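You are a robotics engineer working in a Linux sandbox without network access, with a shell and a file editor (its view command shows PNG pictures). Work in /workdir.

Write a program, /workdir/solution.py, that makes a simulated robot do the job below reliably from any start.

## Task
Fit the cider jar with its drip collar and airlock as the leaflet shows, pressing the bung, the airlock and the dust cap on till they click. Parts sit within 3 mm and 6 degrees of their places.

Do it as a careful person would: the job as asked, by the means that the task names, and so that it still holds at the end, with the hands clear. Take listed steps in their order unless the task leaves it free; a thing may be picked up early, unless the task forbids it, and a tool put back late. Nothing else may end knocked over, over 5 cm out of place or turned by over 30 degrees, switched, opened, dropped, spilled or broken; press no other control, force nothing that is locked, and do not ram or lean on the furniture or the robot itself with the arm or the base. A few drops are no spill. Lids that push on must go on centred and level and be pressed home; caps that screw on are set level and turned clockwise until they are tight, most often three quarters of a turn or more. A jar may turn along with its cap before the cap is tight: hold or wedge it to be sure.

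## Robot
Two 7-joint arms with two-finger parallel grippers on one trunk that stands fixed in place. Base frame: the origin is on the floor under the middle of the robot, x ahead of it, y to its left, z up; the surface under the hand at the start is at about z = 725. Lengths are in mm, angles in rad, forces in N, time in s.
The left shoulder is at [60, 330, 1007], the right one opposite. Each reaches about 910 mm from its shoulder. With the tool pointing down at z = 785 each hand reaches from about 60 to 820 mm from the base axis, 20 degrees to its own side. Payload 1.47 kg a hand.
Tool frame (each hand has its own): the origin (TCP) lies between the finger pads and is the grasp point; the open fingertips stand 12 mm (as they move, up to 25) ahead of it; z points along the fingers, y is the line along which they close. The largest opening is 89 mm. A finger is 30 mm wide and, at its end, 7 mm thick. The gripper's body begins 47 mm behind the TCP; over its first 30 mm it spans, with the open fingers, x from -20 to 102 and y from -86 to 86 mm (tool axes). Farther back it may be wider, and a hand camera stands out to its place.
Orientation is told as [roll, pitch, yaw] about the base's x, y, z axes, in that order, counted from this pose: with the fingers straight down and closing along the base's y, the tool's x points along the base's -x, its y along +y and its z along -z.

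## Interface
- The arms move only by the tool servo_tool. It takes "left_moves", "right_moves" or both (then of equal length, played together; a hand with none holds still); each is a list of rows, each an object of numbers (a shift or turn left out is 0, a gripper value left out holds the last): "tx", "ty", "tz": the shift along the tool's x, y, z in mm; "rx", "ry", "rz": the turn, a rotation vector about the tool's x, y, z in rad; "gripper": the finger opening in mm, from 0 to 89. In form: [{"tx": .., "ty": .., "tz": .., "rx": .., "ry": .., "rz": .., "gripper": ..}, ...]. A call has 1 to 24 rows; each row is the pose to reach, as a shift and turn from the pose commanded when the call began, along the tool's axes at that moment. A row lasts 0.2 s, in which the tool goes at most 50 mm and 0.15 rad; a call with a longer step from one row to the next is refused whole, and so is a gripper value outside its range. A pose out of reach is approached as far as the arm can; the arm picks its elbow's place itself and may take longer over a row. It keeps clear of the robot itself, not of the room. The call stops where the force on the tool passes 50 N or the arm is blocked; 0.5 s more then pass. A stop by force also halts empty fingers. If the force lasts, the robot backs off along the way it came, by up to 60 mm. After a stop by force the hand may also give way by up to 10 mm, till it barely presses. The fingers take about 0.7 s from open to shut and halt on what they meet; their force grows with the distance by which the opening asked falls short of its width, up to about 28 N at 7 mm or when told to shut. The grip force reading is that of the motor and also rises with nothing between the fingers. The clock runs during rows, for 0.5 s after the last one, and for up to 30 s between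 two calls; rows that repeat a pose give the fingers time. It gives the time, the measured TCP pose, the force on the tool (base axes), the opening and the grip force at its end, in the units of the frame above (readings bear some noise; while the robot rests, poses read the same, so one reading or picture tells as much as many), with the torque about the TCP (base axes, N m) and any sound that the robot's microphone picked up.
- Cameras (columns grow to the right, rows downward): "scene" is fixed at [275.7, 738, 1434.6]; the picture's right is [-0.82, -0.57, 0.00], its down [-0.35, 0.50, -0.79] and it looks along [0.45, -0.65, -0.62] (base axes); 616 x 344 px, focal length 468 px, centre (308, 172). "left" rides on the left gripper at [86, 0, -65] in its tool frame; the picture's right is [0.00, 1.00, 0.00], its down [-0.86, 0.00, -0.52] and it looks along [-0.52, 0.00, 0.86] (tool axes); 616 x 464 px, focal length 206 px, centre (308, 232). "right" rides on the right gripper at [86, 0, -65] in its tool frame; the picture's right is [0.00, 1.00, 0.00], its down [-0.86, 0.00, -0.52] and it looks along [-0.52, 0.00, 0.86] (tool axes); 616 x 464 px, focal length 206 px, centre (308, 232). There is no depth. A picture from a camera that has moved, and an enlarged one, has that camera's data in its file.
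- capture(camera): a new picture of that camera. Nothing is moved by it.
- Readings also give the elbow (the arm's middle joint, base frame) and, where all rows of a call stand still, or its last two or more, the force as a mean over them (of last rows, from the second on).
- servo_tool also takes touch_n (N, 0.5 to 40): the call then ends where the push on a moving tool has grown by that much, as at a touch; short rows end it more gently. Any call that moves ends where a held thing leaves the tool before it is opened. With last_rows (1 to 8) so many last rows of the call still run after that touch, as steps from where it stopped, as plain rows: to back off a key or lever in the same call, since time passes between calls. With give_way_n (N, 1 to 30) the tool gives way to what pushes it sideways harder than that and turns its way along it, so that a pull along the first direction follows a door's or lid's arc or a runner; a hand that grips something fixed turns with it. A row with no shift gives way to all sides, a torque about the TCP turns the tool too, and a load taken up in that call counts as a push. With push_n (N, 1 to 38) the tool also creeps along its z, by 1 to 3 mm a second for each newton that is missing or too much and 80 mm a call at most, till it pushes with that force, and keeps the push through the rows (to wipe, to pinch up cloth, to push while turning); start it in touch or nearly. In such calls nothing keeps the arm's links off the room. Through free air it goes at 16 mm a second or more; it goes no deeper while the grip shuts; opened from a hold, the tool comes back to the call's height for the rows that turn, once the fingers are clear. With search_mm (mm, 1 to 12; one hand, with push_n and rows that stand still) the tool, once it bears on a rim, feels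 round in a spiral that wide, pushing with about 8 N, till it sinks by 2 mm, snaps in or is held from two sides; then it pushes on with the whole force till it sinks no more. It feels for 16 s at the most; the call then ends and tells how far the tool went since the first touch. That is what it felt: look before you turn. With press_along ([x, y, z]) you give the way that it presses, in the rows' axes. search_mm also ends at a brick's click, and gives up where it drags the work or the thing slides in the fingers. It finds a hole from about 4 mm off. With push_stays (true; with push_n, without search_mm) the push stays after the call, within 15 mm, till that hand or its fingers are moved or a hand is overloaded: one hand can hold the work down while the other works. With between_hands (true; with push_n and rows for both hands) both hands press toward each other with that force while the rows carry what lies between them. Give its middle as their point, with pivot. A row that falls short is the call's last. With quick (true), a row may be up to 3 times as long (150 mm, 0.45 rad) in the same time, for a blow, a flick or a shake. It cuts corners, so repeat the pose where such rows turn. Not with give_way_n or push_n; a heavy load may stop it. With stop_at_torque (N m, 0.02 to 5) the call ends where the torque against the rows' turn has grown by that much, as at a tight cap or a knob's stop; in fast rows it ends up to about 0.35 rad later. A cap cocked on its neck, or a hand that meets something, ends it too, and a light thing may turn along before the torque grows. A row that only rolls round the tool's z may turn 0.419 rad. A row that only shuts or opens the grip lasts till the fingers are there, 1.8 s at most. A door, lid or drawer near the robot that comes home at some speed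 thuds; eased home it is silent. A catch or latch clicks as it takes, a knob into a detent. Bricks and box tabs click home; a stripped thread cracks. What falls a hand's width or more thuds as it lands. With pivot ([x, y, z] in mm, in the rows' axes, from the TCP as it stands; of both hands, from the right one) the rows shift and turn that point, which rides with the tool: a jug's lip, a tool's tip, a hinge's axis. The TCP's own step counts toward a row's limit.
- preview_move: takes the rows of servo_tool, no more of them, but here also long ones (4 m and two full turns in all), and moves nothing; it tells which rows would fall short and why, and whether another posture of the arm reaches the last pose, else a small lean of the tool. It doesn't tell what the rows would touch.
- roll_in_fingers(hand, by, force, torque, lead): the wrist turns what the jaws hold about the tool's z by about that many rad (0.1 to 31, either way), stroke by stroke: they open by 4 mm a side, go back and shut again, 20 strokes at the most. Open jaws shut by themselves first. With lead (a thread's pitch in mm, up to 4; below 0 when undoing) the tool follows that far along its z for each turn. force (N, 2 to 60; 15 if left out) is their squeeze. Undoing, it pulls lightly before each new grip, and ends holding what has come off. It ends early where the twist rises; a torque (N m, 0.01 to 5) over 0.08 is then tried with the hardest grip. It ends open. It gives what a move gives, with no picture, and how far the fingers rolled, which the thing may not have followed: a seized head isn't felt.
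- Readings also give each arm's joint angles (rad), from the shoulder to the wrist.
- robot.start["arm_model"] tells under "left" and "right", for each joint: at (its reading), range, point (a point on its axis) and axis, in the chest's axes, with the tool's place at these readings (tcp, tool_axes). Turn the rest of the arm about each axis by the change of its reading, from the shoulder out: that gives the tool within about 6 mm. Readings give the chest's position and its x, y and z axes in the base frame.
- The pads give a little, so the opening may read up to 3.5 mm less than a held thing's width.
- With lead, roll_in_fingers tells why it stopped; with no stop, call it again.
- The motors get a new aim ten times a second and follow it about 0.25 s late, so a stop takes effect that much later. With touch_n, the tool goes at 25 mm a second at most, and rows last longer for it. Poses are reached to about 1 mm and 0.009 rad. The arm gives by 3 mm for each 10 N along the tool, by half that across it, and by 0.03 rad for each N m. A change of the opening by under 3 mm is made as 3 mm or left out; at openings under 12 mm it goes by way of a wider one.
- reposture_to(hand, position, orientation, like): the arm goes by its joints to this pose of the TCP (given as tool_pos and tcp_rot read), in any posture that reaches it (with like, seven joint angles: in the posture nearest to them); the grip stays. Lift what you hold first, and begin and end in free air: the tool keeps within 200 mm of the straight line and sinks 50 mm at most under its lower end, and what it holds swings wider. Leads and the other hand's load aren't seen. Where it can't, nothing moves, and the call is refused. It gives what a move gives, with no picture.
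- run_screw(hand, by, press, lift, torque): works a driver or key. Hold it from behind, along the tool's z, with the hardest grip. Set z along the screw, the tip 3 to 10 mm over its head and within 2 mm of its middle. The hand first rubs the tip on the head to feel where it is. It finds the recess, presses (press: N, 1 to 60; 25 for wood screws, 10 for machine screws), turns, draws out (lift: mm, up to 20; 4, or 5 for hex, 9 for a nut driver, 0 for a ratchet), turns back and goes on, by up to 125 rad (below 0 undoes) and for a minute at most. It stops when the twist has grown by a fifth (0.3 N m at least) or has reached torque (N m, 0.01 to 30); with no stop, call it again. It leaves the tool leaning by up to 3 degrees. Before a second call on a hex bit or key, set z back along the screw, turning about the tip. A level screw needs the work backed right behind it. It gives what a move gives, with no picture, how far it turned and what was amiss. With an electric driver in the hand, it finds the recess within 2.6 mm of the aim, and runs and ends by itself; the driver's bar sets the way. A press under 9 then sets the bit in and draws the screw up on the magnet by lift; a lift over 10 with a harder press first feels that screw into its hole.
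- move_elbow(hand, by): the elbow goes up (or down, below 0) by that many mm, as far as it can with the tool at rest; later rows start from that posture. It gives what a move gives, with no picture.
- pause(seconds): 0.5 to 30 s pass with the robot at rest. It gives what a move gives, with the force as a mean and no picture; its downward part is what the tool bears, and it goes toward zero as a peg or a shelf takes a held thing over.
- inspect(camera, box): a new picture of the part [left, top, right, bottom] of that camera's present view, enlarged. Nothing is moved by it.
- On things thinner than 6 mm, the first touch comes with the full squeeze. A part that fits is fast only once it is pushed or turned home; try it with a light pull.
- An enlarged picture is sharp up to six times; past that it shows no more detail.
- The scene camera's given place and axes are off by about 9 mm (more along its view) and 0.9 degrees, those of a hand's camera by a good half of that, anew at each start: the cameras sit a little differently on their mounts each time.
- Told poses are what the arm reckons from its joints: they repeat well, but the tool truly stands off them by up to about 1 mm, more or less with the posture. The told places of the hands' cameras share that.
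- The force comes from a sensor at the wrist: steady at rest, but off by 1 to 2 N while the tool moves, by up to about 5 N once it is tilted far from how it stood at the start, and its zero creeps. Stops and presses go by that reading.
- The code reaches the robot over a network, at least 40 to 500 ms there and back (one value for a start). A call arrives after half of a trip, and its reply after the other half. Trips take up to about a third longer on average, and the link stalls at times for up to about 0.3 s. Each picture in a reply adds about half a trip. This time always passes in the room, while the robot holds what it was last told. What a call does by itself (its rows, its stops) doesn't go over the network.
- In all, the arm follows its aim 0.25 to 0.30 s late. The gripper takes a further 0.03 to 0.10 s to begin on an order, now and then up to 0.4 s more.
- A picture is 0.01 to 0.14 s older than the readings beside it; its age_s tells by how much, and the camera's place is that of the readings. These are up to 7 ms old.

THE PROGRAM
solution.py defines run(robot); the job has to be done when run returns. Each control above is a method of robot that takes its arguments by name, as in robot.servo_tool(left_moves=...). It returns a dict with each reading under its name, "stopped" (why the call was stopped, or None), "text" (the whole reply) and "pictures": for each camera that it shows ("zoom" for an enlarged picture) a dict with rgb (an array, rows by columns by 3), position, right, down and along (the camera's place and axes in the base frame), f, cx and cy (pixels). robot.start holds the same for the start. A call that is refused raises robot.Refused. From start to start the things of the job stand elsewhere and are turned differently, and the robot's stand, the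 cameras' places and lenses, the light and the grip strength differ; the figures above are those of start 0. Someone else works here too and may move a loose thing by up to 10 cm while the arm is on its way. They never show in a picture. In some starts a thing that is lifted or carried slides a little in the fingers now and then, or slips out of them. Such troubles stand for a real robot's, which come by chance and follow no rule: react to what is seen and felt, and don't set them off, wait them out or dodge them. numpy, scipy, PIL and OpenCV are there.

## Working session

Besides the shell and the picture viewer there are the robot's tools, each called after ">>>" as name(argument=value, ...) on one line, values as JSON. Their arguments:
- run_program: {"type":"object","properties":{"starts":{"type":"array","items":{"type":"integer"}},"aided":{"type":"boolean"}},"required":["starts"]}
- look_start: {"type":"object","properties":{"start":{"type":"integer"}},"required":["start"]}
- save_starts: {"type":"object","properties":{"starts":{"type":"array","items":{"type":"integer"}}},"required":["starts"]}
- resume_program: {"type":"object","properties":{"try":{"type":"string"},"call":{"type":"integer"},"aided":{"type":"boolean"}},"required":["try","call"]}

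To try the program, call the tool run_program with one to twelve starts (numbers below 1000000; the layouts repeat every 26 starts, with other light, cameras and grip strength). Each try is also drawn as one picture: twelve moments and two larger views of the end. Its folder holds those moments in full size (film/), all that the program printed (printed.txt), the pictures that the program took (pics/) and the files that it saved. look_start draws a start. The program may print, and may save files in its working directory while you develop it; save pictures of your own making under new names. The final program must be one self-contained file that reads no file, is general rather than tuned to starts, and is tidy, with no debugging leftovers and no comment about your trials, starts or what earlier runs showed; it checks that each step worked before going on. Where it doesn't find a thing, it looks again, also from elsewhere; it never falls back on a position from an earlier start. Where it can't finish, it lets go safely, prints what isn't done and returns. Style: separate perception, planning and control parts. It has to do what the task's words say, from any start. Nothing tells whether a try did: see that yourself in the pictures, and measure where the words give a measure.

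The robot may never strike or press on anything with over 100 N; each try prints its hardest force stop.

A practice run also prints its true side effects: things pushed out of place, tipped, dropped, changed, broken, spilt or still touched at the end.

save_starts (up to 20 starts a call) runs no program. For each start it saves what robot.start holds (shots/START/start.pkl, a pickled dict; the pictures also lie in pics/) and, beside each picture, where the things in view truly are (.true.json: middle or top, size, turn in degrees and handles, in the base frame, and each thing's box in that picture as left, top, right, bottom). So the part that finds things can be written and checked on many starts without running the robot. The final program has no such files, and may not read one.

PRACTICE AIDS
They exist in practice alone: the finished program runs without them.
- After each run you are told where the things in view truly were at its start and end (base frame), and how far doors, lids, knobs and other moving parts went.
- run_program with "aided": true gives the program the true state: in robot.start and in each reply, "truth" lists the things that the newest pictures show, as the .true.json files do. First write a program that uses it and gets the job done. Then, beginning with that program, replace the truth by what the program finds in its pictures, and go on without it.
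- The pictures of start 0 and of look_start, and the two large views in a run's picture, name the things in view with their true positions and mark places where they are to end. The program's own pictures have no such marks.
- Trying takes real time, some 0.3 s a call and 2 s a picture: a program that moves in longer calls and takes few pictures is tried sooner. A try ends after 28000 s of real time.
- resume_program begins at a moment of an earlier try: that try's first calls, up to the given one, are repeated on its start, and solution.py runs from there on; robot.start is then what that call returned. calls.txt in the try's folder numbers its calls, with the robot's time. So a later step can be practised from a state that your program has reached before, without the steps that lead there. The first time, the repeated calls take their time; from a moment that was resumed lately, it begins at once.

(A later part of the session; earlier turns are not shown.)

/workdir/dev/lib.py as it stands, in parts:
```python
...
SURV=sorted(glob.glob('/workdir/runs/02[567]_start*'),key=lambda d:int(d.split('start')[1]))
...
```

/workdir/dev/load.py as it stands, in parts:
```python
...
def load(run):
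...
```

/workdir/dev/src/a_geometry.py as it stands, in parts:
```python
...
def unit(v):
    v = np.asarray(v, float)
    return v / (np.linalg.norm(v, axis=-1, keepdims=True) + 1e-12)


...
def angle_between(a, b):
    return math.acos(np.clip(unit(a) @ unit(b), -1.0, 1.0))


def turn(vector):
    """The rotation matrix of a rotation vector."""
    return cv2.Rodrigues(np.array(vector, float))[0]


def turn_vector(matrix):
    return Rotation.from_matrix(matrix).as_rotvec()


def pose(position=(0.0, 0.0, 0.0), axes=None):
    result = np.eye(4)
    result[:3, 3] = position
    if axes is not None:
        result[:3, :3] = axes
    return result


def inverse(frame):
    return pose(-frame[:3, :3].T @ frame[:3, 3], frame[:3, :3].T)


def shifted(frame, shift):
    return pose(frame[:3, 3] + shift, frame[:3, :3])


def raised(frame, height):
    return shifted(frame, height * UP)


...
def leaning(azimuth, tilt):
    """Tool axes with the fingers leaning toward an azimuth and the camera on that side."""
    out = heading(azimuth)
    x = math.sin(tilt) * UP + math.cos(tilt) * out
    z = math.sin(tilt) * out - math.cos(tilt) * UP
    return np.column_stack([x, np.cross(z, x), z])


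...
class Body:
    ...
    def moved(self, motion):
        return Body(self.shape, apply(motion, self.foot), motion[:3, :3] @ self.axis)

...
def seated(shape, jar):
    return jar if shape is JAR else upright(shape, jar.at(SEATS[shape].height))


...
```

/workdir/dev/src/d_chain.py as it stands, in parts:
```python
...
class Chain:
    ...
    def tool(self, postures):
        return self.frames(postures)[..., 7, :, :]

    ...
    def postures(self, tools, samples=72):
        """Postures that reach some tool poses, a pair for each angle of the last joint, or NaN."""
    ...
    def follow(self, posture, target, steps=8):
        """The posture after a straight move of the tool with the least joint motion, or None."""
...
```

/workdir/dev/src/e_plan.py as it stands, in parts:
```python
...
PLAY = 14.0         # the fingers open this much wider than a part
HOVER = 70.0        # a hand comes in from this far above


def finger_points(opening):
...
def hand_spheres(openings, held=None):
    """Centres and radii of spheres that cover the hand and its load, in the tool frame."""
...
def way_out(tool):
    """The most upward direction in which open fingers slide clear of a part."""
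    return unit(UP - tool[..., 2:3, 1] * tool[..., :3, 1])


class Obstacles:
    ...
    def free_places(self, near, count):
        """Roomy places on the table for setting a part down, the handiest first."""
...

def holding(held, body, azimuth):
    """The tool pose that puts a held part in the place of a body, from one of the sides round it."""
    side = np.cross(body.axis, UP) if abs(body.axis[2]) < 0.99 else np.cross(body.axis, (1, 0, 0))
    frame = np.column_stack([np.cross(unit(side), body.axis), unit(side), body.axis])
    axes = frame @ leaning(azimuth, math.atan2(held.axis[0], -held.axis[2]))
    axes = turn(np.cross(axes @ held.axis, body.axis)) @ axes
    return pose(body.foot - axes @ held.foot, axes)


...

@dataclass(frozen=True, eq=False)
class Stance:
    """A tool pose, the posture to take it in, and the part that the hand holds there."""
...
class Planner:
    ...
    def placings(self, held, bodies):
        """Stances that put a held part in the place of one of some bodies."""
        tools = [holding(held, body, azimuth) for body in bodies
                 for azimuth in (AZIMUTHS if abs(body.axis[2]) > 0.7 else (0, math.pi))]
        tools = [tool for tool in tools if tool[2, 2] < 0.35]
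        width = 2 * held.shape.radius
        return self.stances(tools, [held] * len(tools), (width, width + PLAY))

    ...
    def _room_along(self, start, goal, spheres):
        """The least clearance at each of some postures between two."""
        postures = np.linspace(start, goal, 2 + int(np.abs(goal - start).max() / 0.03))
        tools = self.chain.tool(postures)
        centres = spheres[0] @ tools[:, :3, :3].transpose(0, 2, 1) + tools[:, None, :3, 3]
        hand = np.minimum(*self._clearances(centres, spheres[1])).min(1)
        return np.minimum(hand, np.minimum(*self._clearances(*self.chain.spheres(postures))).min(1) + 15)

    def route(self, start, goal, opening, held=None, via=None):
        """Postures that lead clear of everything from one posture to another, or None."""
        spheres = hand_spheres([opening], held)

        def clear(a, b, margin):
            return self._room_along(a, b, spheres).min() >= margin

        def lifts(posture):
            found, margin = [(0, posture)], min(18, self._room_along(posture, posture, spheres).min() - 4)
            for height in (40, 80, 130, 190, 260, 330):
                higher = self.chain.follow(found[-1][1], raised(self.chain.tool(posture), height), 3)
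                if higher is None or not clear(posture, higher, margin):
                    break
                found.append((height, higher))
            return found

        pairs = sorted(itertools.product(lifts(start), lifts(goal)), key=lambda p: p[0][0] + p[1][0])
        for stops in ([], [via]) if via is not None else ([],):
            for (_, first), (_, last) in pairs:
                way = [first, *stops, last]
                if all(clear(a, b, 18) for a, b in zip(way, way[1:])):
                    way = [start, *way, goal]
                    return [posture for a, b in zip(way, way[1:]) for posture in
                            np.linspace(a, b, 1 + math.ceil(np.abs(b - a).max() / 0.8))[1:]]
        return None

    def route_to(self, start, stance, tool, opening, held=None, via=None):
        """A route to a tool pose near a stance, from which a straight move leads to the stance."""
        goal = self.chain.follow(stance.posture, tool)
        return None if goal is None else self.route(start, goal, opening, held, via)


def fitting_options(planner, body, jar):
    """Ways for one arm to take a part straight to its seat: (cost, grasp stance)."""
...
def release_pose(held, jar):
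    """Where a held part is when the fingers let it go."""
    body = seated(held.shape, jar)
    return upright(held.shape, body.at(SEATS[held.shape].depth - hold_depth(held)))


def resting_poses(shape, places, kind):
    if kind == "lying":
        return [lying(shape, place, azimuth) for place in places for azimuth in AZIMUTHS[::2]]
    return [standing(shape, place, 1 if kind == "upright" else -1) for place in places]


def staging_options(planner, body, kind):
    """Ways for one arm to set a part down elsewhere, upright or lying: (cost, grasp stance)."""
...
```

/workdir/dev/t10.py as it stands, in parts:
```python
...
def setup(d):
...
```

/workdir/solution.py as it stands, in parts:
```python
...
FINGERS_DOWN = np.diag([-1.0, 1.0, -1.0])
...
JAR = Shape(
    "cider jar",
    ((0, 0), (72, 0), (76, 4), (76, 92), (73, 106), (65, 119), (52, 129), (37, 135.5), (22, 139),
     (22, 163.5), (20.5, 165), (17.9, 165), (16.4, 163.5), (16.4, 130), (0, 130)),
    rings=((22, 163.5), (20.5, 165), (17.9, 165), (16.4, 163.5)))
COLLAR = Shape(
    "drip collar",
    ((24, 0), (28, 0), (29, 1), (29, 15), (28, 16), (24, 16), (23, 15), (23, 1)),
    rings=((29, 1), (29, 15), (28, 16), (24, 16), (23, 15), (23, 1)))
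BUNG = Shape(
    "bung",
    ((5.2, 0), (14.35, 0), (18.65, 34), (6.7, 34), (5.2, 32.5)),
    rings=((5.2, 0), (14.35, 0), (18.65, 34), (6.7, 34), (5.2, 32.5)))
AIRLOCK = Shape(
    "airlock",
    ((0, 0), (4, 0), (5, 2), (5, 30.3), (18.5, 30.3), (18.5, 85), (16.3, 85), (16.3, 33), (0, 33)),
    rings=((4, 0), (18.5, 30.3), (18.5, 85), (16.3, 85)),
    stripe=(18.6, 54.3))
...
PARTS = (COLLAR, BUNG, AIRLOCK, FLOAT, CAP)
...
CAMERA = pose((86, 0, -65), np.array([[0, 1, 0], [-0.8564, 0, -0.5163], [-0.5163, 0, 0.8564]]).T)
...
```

View /workdir/start0/pics/000_scene.png

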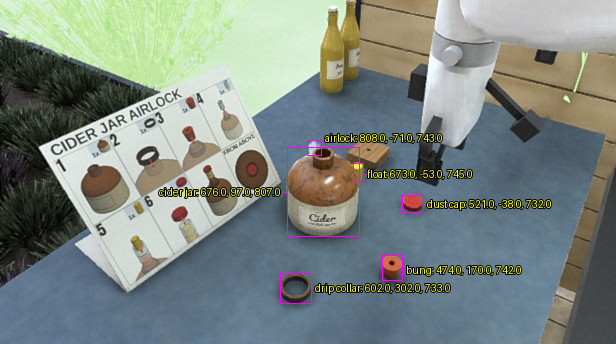

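```bash
cd /workdir; cat > dev/t11.py <<'E'
exec(open('/workdir/dev/lib.py').read())
for d in SURV[:3]:
    L=pickle.load(open(d+'/calls.pkl','rb'))
    for n,kw,r in L[:22]:
        if n in('capture','inspect'):
            side=kw['camera'];p=list(r['pictures'].values())[0]
            told=pose(p['position'],np.column_stack([p['right'],p['down'],p['along']]))@inverse(CAMERA)
            P=pose(r[side+'_tool_pos'],Rotation.from_euler('xyz',r[side+'_tcp_rot']).as_matrix()@FINGERS_DOWN)
            D=inverse(P)@told;print(n,side,D[:3,3],turn_vector(D[:3,:3])*1000,r[side+'_gripper_width'])
print([k for k in L[5][2]]); print(L[5][2]['text'])
E
OMP_NUM_THREADS=1 python3 dev/t11.py | tail -32
python3 - <<'E'
p='/workdir/dev/src/e_plan.py';s=open(p).read()
a=s.index('    def route(self');b=s.index('    def route_to(')
s=s[:a]+'''    def route(self, start, goal, opening, held=None, via=None):
        """Postures that lead clear of everything from one posture to another, or None."""
        spheres = hand_spheres([opening], held)
        margins = [min(MARGIN, self._room_along(end, end, spheres).min() - 4) for end in (start, goal)]

        def lifts(posture, margin):
            found = [(0, posture)]
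            for height in (40, 80, 130, 190, 260, 330):
                higher = self.chain.follow(found[-1][1], raised(self.chain.tool(posture), height), 3)
                if higher is None or self._room_along(posture, higher, spheres).min() < margin:
                    break
                found.append((height, higher))
            return found

        def clear(way):
            room = np.concatenate([self._room_along(a, b, spheres) for a, b in zip(way, way[1:])])
            growth = 3 * np.arange(len(room))
            needed = np.minimum(margins[0] + growth, margins[1] + growth[::-1])
            return (room >= np.minimum(needed, MARGIN)).all()

        pairs = sorted(itertools.product(*map(lifts, (start, goal), margins)),
                       key=lambda pair: pair[0][0] + pair[1][0])
        for stops in ([], [via]) if via is not None else ([],):
            for (_, first), (_, last) in pairs:
                if clear([first, *stops, last]):
                    return in_stages([start, first, *stops, last, goal])
        return None

'''+s[b:]
s=s.replace('''HOVER = 70.0        # a hand comes in from this far above
''','''HOVER = 70.0        # a hand comes in from this far above
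MARGIN = 18.0       # routes keep this clear of everything
''')
s=s.replace('''@dataclass(frozen=True, eq=False)
class Stance:''','''def in_stages(postures):
    """The way through some postures, cut into moves that the arm will follow closely."""
    return [stage for a, b in zip(postures, postures[1:])
            for stage in np.linspace(a, b, 1 + math.ceil(np.abs(b - a).max() / 0.8))[1:]]


@dataclass(frozen=True, eq=False)
class Stance:''')
s=s.replace('''def holding(held, body, azimuth):''','''def aligned(axes, held, body):
    """The tool pose, turned least from some axes, that puts a held part in the place of a body."""
    axis = axes @ held.axis
    axes = turn(unit(np.cross(axis, body.axis)) * angle_between(axis, body.axis)) @ axes
    return pose(body.foot - axes @ held.foot, axes)


def holding(held, body, azimuth):''')
s=s.replace('''    axes = frame @ leaning(azimuth, math.atan2(held.axis[0], -held.axis[2]))
    axes = turn(np.cross(axes @ held.axis, body.axis)) @ axes
    return pose(body.foot - axes @ held.foot, axes)
''','''    return aligned(frame @ leaning(azimuth, math.atan2(held.axis[0], -held.axis[2])), held, body)
''')
open(p,'w').write(s)
E
(OMP_NUM_THREADS=1 python3 dev/t10.py 0 2 > /tmp/a.txt & OMP_NUM_THREADS=1 python3 dev/t10.py 1 2 > /tmp/b.txt; wait); cat /tmp/a.txt /tmp/b.txt | sort -n
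```

```text
 0 L  0.3 p  15 t 15 s  0 2 2 | L  0.3 p   0 t  0 s  0 2 3 | R  3.1 p 105 t 14 s 22 3 4 | L  0.4 p  15 t 15 s  0 4 2 | R  0.4 p  30 t 30 s -0 2 4 5
 1 L  0.4 p  15 t 15 s  0 3 2 | L  0.3 p   0 t  0 s  0 2 2 | none                       | L  0.4 p  15 t 15 s -0 2 3 | L  0.4 p  30 t 30 s -0 3 3 4
28 L  0.9 p  45 t 45 s  0 3 2 | L  0.3 p   0 t  0 s  0 3 2 | L  0.1 p  90 t -0 s  0 2 5 | L  0.4 p  15 t 15 s -0 2 3 | L  1.9 p  60 t 60 s -0 5 5 4
29 L  0.4 p  15 t 15 s  0 3 3 | L  0.3 p   0 t  0 s  0 2 2 | L  1.0 p  75 t-14 s-22 4 5 | L  0.5 p  30 t 30 s -0 3 2 | R  0.4 p  30 t 30 s  0 2 3 4
30 L  0.4 p  15 t 15 s  0 2 2 | L  0.3 p  15 t 15 s -0 3 2 | L  1.3 p  60 t-30 s  0 4 4 | R  0.4 p  15 t 15 s -0 2 4 | R  0.4 p  30 t 30 s  0 3 3 4
31 L  0.4 p  15 t 15 s  0 3 2 | L  0.3 p   0 t  0 s  0 3 - | R  1.3 p 105 t 14 s 22 3 3 | L  0.4 p  15 t 15 s  0 2 3 | R  0.4 p  30 t 30 s -0 2 4 4
32 L  0.4 p  15 t 15 s  0 2 1 | L  0.3 p   0 t  0 s  0 2 2 | R  0.2 p  90 t -0 s  0 3 4 | L  0.4 p  15 t 15 s  0 3 2 | R  0.5 p  30 t 30 s -0 3 3 4
33 L  0.3 p  15 t 15 s -0 2 2 | L  0.4 p  30 t 30 s -0 4 2 | L  0.3 p  90 t -0 s  0 3 4 | R  0.4 p  15 t 15 s -0 2 2 | L  1.4 p  45 t 45 s -0 3 2 4
34 L  0.4 p  15 t 15 s  0 3 1 | L  0.3 p  15 t 15 s  0 3 2 | R  0.2 p  90 t -0 s-11 3 4 | L  0.4 p  15 t 15 s  0 2 2 | R  0.4 p  30 t 30 s  0 3 2 4
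35 L  0.4 p  15 t 15 s  0 2 2 | L  0.3 p  15 t 15 s -0 3 2 | L  0.3 p  75 t-15 s  0 4 4 | R  0.4 p  15 t 15 s  0 2 2 | R  0.4 p  30 t 30 s  0 2 2 5
36 L  0.3 p  15 t 15 s -0 2 2 | L  0.3 p   0 t  0 s  0 3 2 | L  1.7 p  90 t -0 s 22 4 5 | L  0.4 p  15 t 15 s  0 2 2 | L  0.4 p  15 t 15 s  0 2 2 4
37 L  0.3 p  15 t 15 s  0 2 2 | L  0.3 p   0 t  0 s  0 3 2 | none                       | R  0.4 p  15 t 15 s  0 2 2 | L  0.4 p  30 t 30 s -0 3 2 4
38 L  0.4 p  15 t 15 s  0 2 2 | L  0.3 p   0 t  0 s  0 3 1 | L  1.0 p  90 t -0 s 22 3 4 | L  0.5 p  45 t 45 s  0 3 2 | R  0.4 p  15 t 15 s  0 2 3 4
39 L  0.4 p  15 t 15 s  0 2 2 | L  0.3 p   0 t  0 s  0 2 2 | L  0.4 p  75 t-15 s  0 3 4 | L  0.4 p  30 t 30 s -0 3 2 | L  0.4 p  30 t 30 s -0 3 2 4
40 L  0.4 p  15 t 15 s -0 2 2 | L  0.3 p   0 t  0 s  0 2 2 | R  0.2 p  90 t -0 s  0 2 4 | R  0.4 p  15 t 15 s -0 3 2 | R  0.4 p  30 t 30 s -0 2 3 4
41 L  0.4 p  15 t 15 s  0 2 4 | R  1.5 p  45 t 45 s  0 3 3 | L  0.2 p  90 t -0 s-11 3 4 | L  0.4 p  15 t 15 s -0 2 4 | L  0.4 p  30 t 30 s -0 3 2 4
42 L  0.3 p  15 t 15 s -0 2 3 | R  1.7 p  45 t 45 s -0 3 2 | R  0.1 p  90 t -0 s  0 3 4 | L  0.4 p  15 t 15 s  0 3 3 | L  0.4 p  30 t 30 s -0 3 2 4
43 L  0.4 p  30 t 30 s  0 2 2 | L  0.3 p   0 t  0 s  0 2 2 | L  0.4 p  75 t-15 s  0 3 4 | L  0.5 p  45 t 45 s  0 3 2 | R  0.4 p  15 t 15 s -0 2 2 4
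44 L  0.4 p  15 t 15 s -0 2 3 | L  0.3 p   0 t  0 s  0 2 2 | R  0.1 p  90 t -0 s  0 2 5 | R  0.5 p  30 t 30 s  0 3 2 | R  0.4 p  30 t 30 s  0 2 3 4
45 L  0.3 p  15 t 15 s -0 3 2 | L  0.3 p   0 t  0 s  0 2 2 | R  0.1 p  90 t -0 s  0 2 3 | R  0.5 p  45 t 45 s  0 3 2 | L  0.4 p  30 t 30 s -0 3 2 5
46 L  0.4 p  15 t 15 s -0 2 3 | L  0.3 p  15 t 15 s -0 2 2 | L  0.3 p  90 t -0 s  0 4 5 | L  0.4 p  15 t 15 s  0 3 1 | L  0.4 p  30 t 30 s -0 3 2 5
47 L  0.4 p  15 t 15 s  0 2 2 | L  0.3 p   0 t  0 s  0 2 2 | R  0.4 p  75 t-15 s  0 3 4 | R  0.4 p  30 t 30 s  0 3 3 | R  0.4 p  30 t 30 s  0 2 3 5
48 L  0.3 p  15 t 15 s  0 2 2 | L  0.3 p   0 t  0 s  0 2 2 | L  0.4 p  75 t-15 s  0 3 4 | R  0.4 p  30 t 30 s  0 3 2 | R  0.5 p  15 t 15 s -0 2 3 5
49 L  0.3 p  15 t 15 s  0 3 1 | L  0.3 p   0 t  0 s  0 2 2 | L  0.3 p  75 t-15 s  0 3 4 | R  0.4 p  30 t 30 s  0 2 3 | R  0.4 p  30 t 30 s  0 3 2 4
50 L  0.4 p  15 t 15 s -0 2 2 | L  0.3 p   0 t  0 s  0 3 2 | R  0.3 p  90 t -0 s 11 3 4 | L  0.4 p  30 t 30 s -0 3 2 | L  0.6 p  45 t 45 s  0 3 2 4
51 L  0.4 p  15 t 15 s  0 2 3 | L  0.3 p   0 t  0 s  0 2 2 | L  0.3 p  75 t-15 s  0 3 4 | L  0.4 p  30 t 30 s -0 3 2 | L  0.4 p  30 t 30 s -0 2 3 4Traceback (most recent call last):
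  File "/workdir/dev/t11.py", line 8, in <module>
    P=pose(r[side+'_tool_pos'],Rotation.from_euler('xyz',r[side+'_tcp_rot']).as_matrix()@FINGERS_DOWN)
           ~^^^^^^^^^^^^^^^^^^
KeyError: 'left_tool_pos'
```

```bash
cd /workdir; cat > dev/t11.py <<'E'
exec(open('/workdir/dev/lib.py').read())
for d in SURV[:2]:
    L=pickle.load(open(d+'/calls.pkl','rb'));last={}
    for n,kw,r in L[:26]:
        if n in('capture','inspect'):
            side=kw['camera'];p=list(r['pictures'].values())[0]
            told=pose(p['position'],np.column_stack([p['right'],p['down'],p['along']]))@inverse(CAMERA)
            P=pose(last[side+'_tool_pos'],Rotation.from_euler('xyz',last[side+'_tcp_rot']).as_matrix()@FINGERS_DOWN)
            D=inverse(P)@told;print(n,side,D[:3,3],turn_vector(D[:3,:3])*1000,last[side+'_gripper_width'],[k for k in r if k!='truth'] if side=='right' and n=='capture' else '')
        else: last=r
print(L[3][2]['text'])
E
OMP_NUM_THREADS=1 python3 dev/t11.py | tail -32
cat > dev/t12.py <<'E'
exec(open('/workdir/dev/t10.py').read().split("if __name__")[0])
d=[d for d in SURV if d.endswith('start31')][0]
s,S,B,C,park,planners=setup(d);S.clear(B[COLLAR]);S.clear(B[BUNG]);stack=[B[JAR],seated(COLLAR,B[JAR])];P=planners(stack)
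O=sorted([(c,g,i) for i in(0,1) for c,g in fitting_options(P[i],B[BUNG],B[JAR])],key=lambda o:o[0])
c,g,i=O[0];hov=shifted(g.tool,HOVER*way_out(g.tool));q=C[i].follow(g.posture,hov);sp=hand_spheres([37],g.held)
e=P[i].placings(g.held,[release_pose(g.held,B[JAR])])[0];q2=C[i].follow(e.posture,raised(e.tool,45))
print(g.tool,e.tool)
for h in (0,40,80,130,190,260):
    a=C[i].follow(q,raised(hov,h));print(h,P[i]._room_along(q,a,sp).round(),P[i]._room_along(a,q2,sp).round())
E
OMP_NUM_THREADS=1 python3 dev/t12.py
```

```text
inspect left [ 0.77 -0.47  0.17] [-0.72 -1.07  1.36] 70.0 
capture left [ 0.25 -0.44  0.69] [-0.68 -1.24  2.06] 70.0 
inspect left [ 1.54 -0.85 -0.16] [-0.43  0.57  2.04] 70.0 
capture left [ 1.17 -0.53  0.18] [-0.54 -0.54  2.4 ] 70.0 
inspect left [ 1.17 -0.44  0.18] [-0.41 -0.54  2.48] 70.0 
inspect left [ 1.17 -0.45  0.18] [-0.42 -0.54  2.59] 70.0 
inspect left [ 1.17 -0.45  0.18] [-0.38 -0.54  2.62] 70.0 
inspect right [0.12 1.01 1.02] [ 0.95 -1.27  1.15] 24.8 
inspect right [0.12 1.   1.02] [ 0.9  -1.27  1.23] 70.5 
capture right [0.12 1.   1.02] [ 0.9  -1.27  1.23] 70.5 ['stopped', 'text', 'taken', 'pictures']
time_s: 8.4
left_tool_pos: [429.7, 340.2, 1080.0]
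left_tcp_rot: [-0.002, 0.543, 3.14]
left_contact_force: [0.0, -0.6, 0.1]
left_mean force: [-0.13, -0.44, 0.22]
left_wrist_torque: [0.06, 0.01, 0.04]
left_gripper_width: 24.8
left_grip_force: 0.1
left_joint angles: [-0.028, -0.799, -0.007, 2.583, 0.017, 0.815, -0.042]
left_elbow: [-114.1, 324.9, 1249.1]
right_tool_pos: [429.9, -339.9, 1079.9]
right_tcp_rot: [-0.002, 0.536, -3.14]
right_contact_force: [-1.2, -0.2, 2.4]
right_mean force: [-1.37, -0.12, 2.61]
right_wrist_torque: [0.02, 0.03, 0.0]
right_gripper_width: 88.8
right_grip_force: 0.0
right_joint angles: [-0.03, -0.794, -0.005, 2.578, 0.023, 0.822, -0.049]
right_elbow: [-112.0, -325.1, 1249.9]
left joints allow a turn about the tool's z of: [3.84, -4.014]
chest position: [0.0, -0.0, 1006.9]
chest axes: [[1.0, 0.0, 0.0], [0.0, 1.0, 0.0], [0.0, 0.0, 1.0]]
[[  0.83   0.56   0.   707.  ]
 [  0.56  -0.83   0.   357.  ]
 [  0.     0.    -1.   769.18]
 [  0.     0.     0.     1.  ]] [[  0.92  -0.38   0.   657.  ]
 [ -0.38  -0.92   0.   174.  ]
 [  0.     0.    -1.   919.18]
 [  0.     0.     0.     1.  ]]
0 [21. 21.] [21. 21. 16. 16. 13. 11. 11. 16. 15. 12. 16. 16. 18. 20. 20. 17. 15. 12.  8.  9. 14. 20. 24. 30.]
40 [21. 21. 21. 23.] [23. 22. 21. 16. 18. 16. 16. 16. 15. 17. 16. 16. 21. 26. 29. 26. 22. 17. 14. 16. 19. 23. 26. 30.]
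80 [21. 21. 16. 17. 20. 22. 31. 35.] [35. 31. 29. 24. 20. 19. 17. 16. 15. 17. 17. 23. 22. 29. 31. 33. 28. 24. 22. 22. 24. 26. 28. 30.]
130 [21. 16. 16. 18. 20. 22. 27. 33. 38. 39. 43. 52.] [52. 50. 47. 42. 36. 32. 30. 29. 28. 29. 28. 29. 32. 37. 39. 40. 39. 34. 33. 31. 31. 30. 30. 30.]
190 [21. 16. 16. 12. 14. 16. 19. 21. 26. 28. 29. 33. 42. 47. 54. 61. 72. 79. 79.] [79. 79. 79. 77. 71. 66. 62. 59. 59. 55. 52. 53. 52. 51. 50. 53. 56. 51. 46. 42. 39. 36. 33. 30.]Traceback (most recent call last):
  File "/workdir/dev/t12.py", line 9, in <module>
    a=C[i].follow(q,raised(hov,h));print(h,P[i]._room_along(q,a,sp).round(),P[i]._room_along(a,q2,sp).round())
                                           ~~~~~~~~~~~~~~~~^^^^^^^^
  File "/workdir/dev/src/e_plan.py", line 199, in _room_along
    postures = np.linspace(start, goal, 2 + int(np.abs(goal - start).max() / 0.03))
                                                       ~~~~~^~~~~~~
TypeError: unsupported operand type(s) for -: 'NoneType' and 'float'
```

```bash
cd /workdir; python3 - <<'E'
p='/workdir/dev/src/e_plan.py';s=open(p).read()
a=s.index('    def route(self');b=s.index('    def route_to(')
s=s[:a]+'''    def route(self, start, goal, opening, held=None, via=None):
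        """Postures that lead clear of everything from one posture to another, or None."""
        spheres = hand_spheres([opening], held)
        for margin, stops in itertools.product(MARGINS, ([], [via]) if via is not None else ([],)):
            way = self._way(start, stops, goal, spheres, margin)
            if way:
                return in_stages(way)
        return None

    def _way(self, start, stops, goal, spheres, margin):
        """The lowest way up, across and down that keeps a margin, or as much as its ends have."""
        margins = [min(margin, self._room_along(end, end, spheres).min() - 4) for end in (start, goal)]

        def lifts(posture, least):
            found = [(0, posture)]
            for height in (40, 80, 130, 190, 260, 330):
                higher = self.chain.follow(found[-1][1], raised(self.chain.tool(posture), height), 3)
                if higher is None or self._room_along(posture, higher, spheres).min() < least:
                    break
                found.append((height, higher))
            return found

        pairs = itertools.product(*map(lifts, (start, goal), margins))
        for (_, first), (_, last) in sorted(pairs, key=lambda pair: pair[0][0] + pair[1][0]):
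            way = [first, *stops, last]
            room = np.concatenate([self._room_along(a, b, spheres) for a, b in zip(way, way[1:])])
            growth = 3 * np.arange(len(room))
            needed = np.minimum(margins[0] + growth, margins[1] + growth[::-1])
            if (room >= np.minimum(needed, margin)).all():
                return [start, *way, goal]
        return None

'''+s[b:]
s=s.replace('''MARGIN = 18.0       # routes keep this clear of everything
''','''MARGINS = (18.0, 7.0)       # routes keep this clear of everything: where they can, and at least
''')
open(p,'w').write(s)
E
cat > dev/t13.py <<'E'
exec(open('/workdir/dev/t10.py').read().split("if __name__")[0])
def desc(c,g,i): return '%s %4.1f p%4.0f t%3.0f s%3.0f'%('LR'[i],c,np.degrees(np.arctan2(g.held.axis[0],-g.held.axis[2])),np.degrees(np.arcsin(g.tool[2,0])),np.degrees(np.arcsin(g.tool[2,1])))
def best(f,P): 
    O=sorted([(c,g,i) for i in(0,1) for c,g in f(P[i])],key=lambda o:o[0]);return O[0] if O else None
for n in (1,37):
    d=[d for d in SURV if d.endswith('start%d'%n)][0]
    s,S,B,C,park,planners=setup(d)
    for sh in PARTS[:3]: S.clear(B[sh])
    stack=[seated(sh,B[JAR]) for sh in (JAR,COLLAR,BUNG)];P=planners(stack);t=time.time()
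    for kind in('upright','lying'):
        o=best(lambda p:staging_options(p,B[AIRLOCK],kind),P)
        print(n,kind,o and desc(*o),time.time()-t)
        if o:
            c,g,i=o;e=P[i].placings(g.held,resting_poses(AIRLOCK,P[i].obstacles.free_places(B[AIRLOCK].centre,3),kind))[0];b=e.held.moved(e.tool);print(b.centre,b.axis)
            o=best(lambda p:fitting_options(p,b,B[JAR]),P);print('  then',o and desc(*o))
E
OMP_NUM_THREADS=1 python3 dev/t13.py
```

```text
1 upright None 0.24154090881347656
1 lying L  1.8 p -60 t 28 s-22 0.7308335304260254
[450.  -90.  743.5] [-0.71  0.71  0.  ]
  then R  0.2 p  90 t  0 s  0
37 upright None 0.13151025772094727
37 lying R  0.7 p 120 t 29 s 11 0.5594186782836914
[525.  -45.  743.5] [0.92 0.38 0.  ]
  then R  0.2 p  90 t  0 s  0
```

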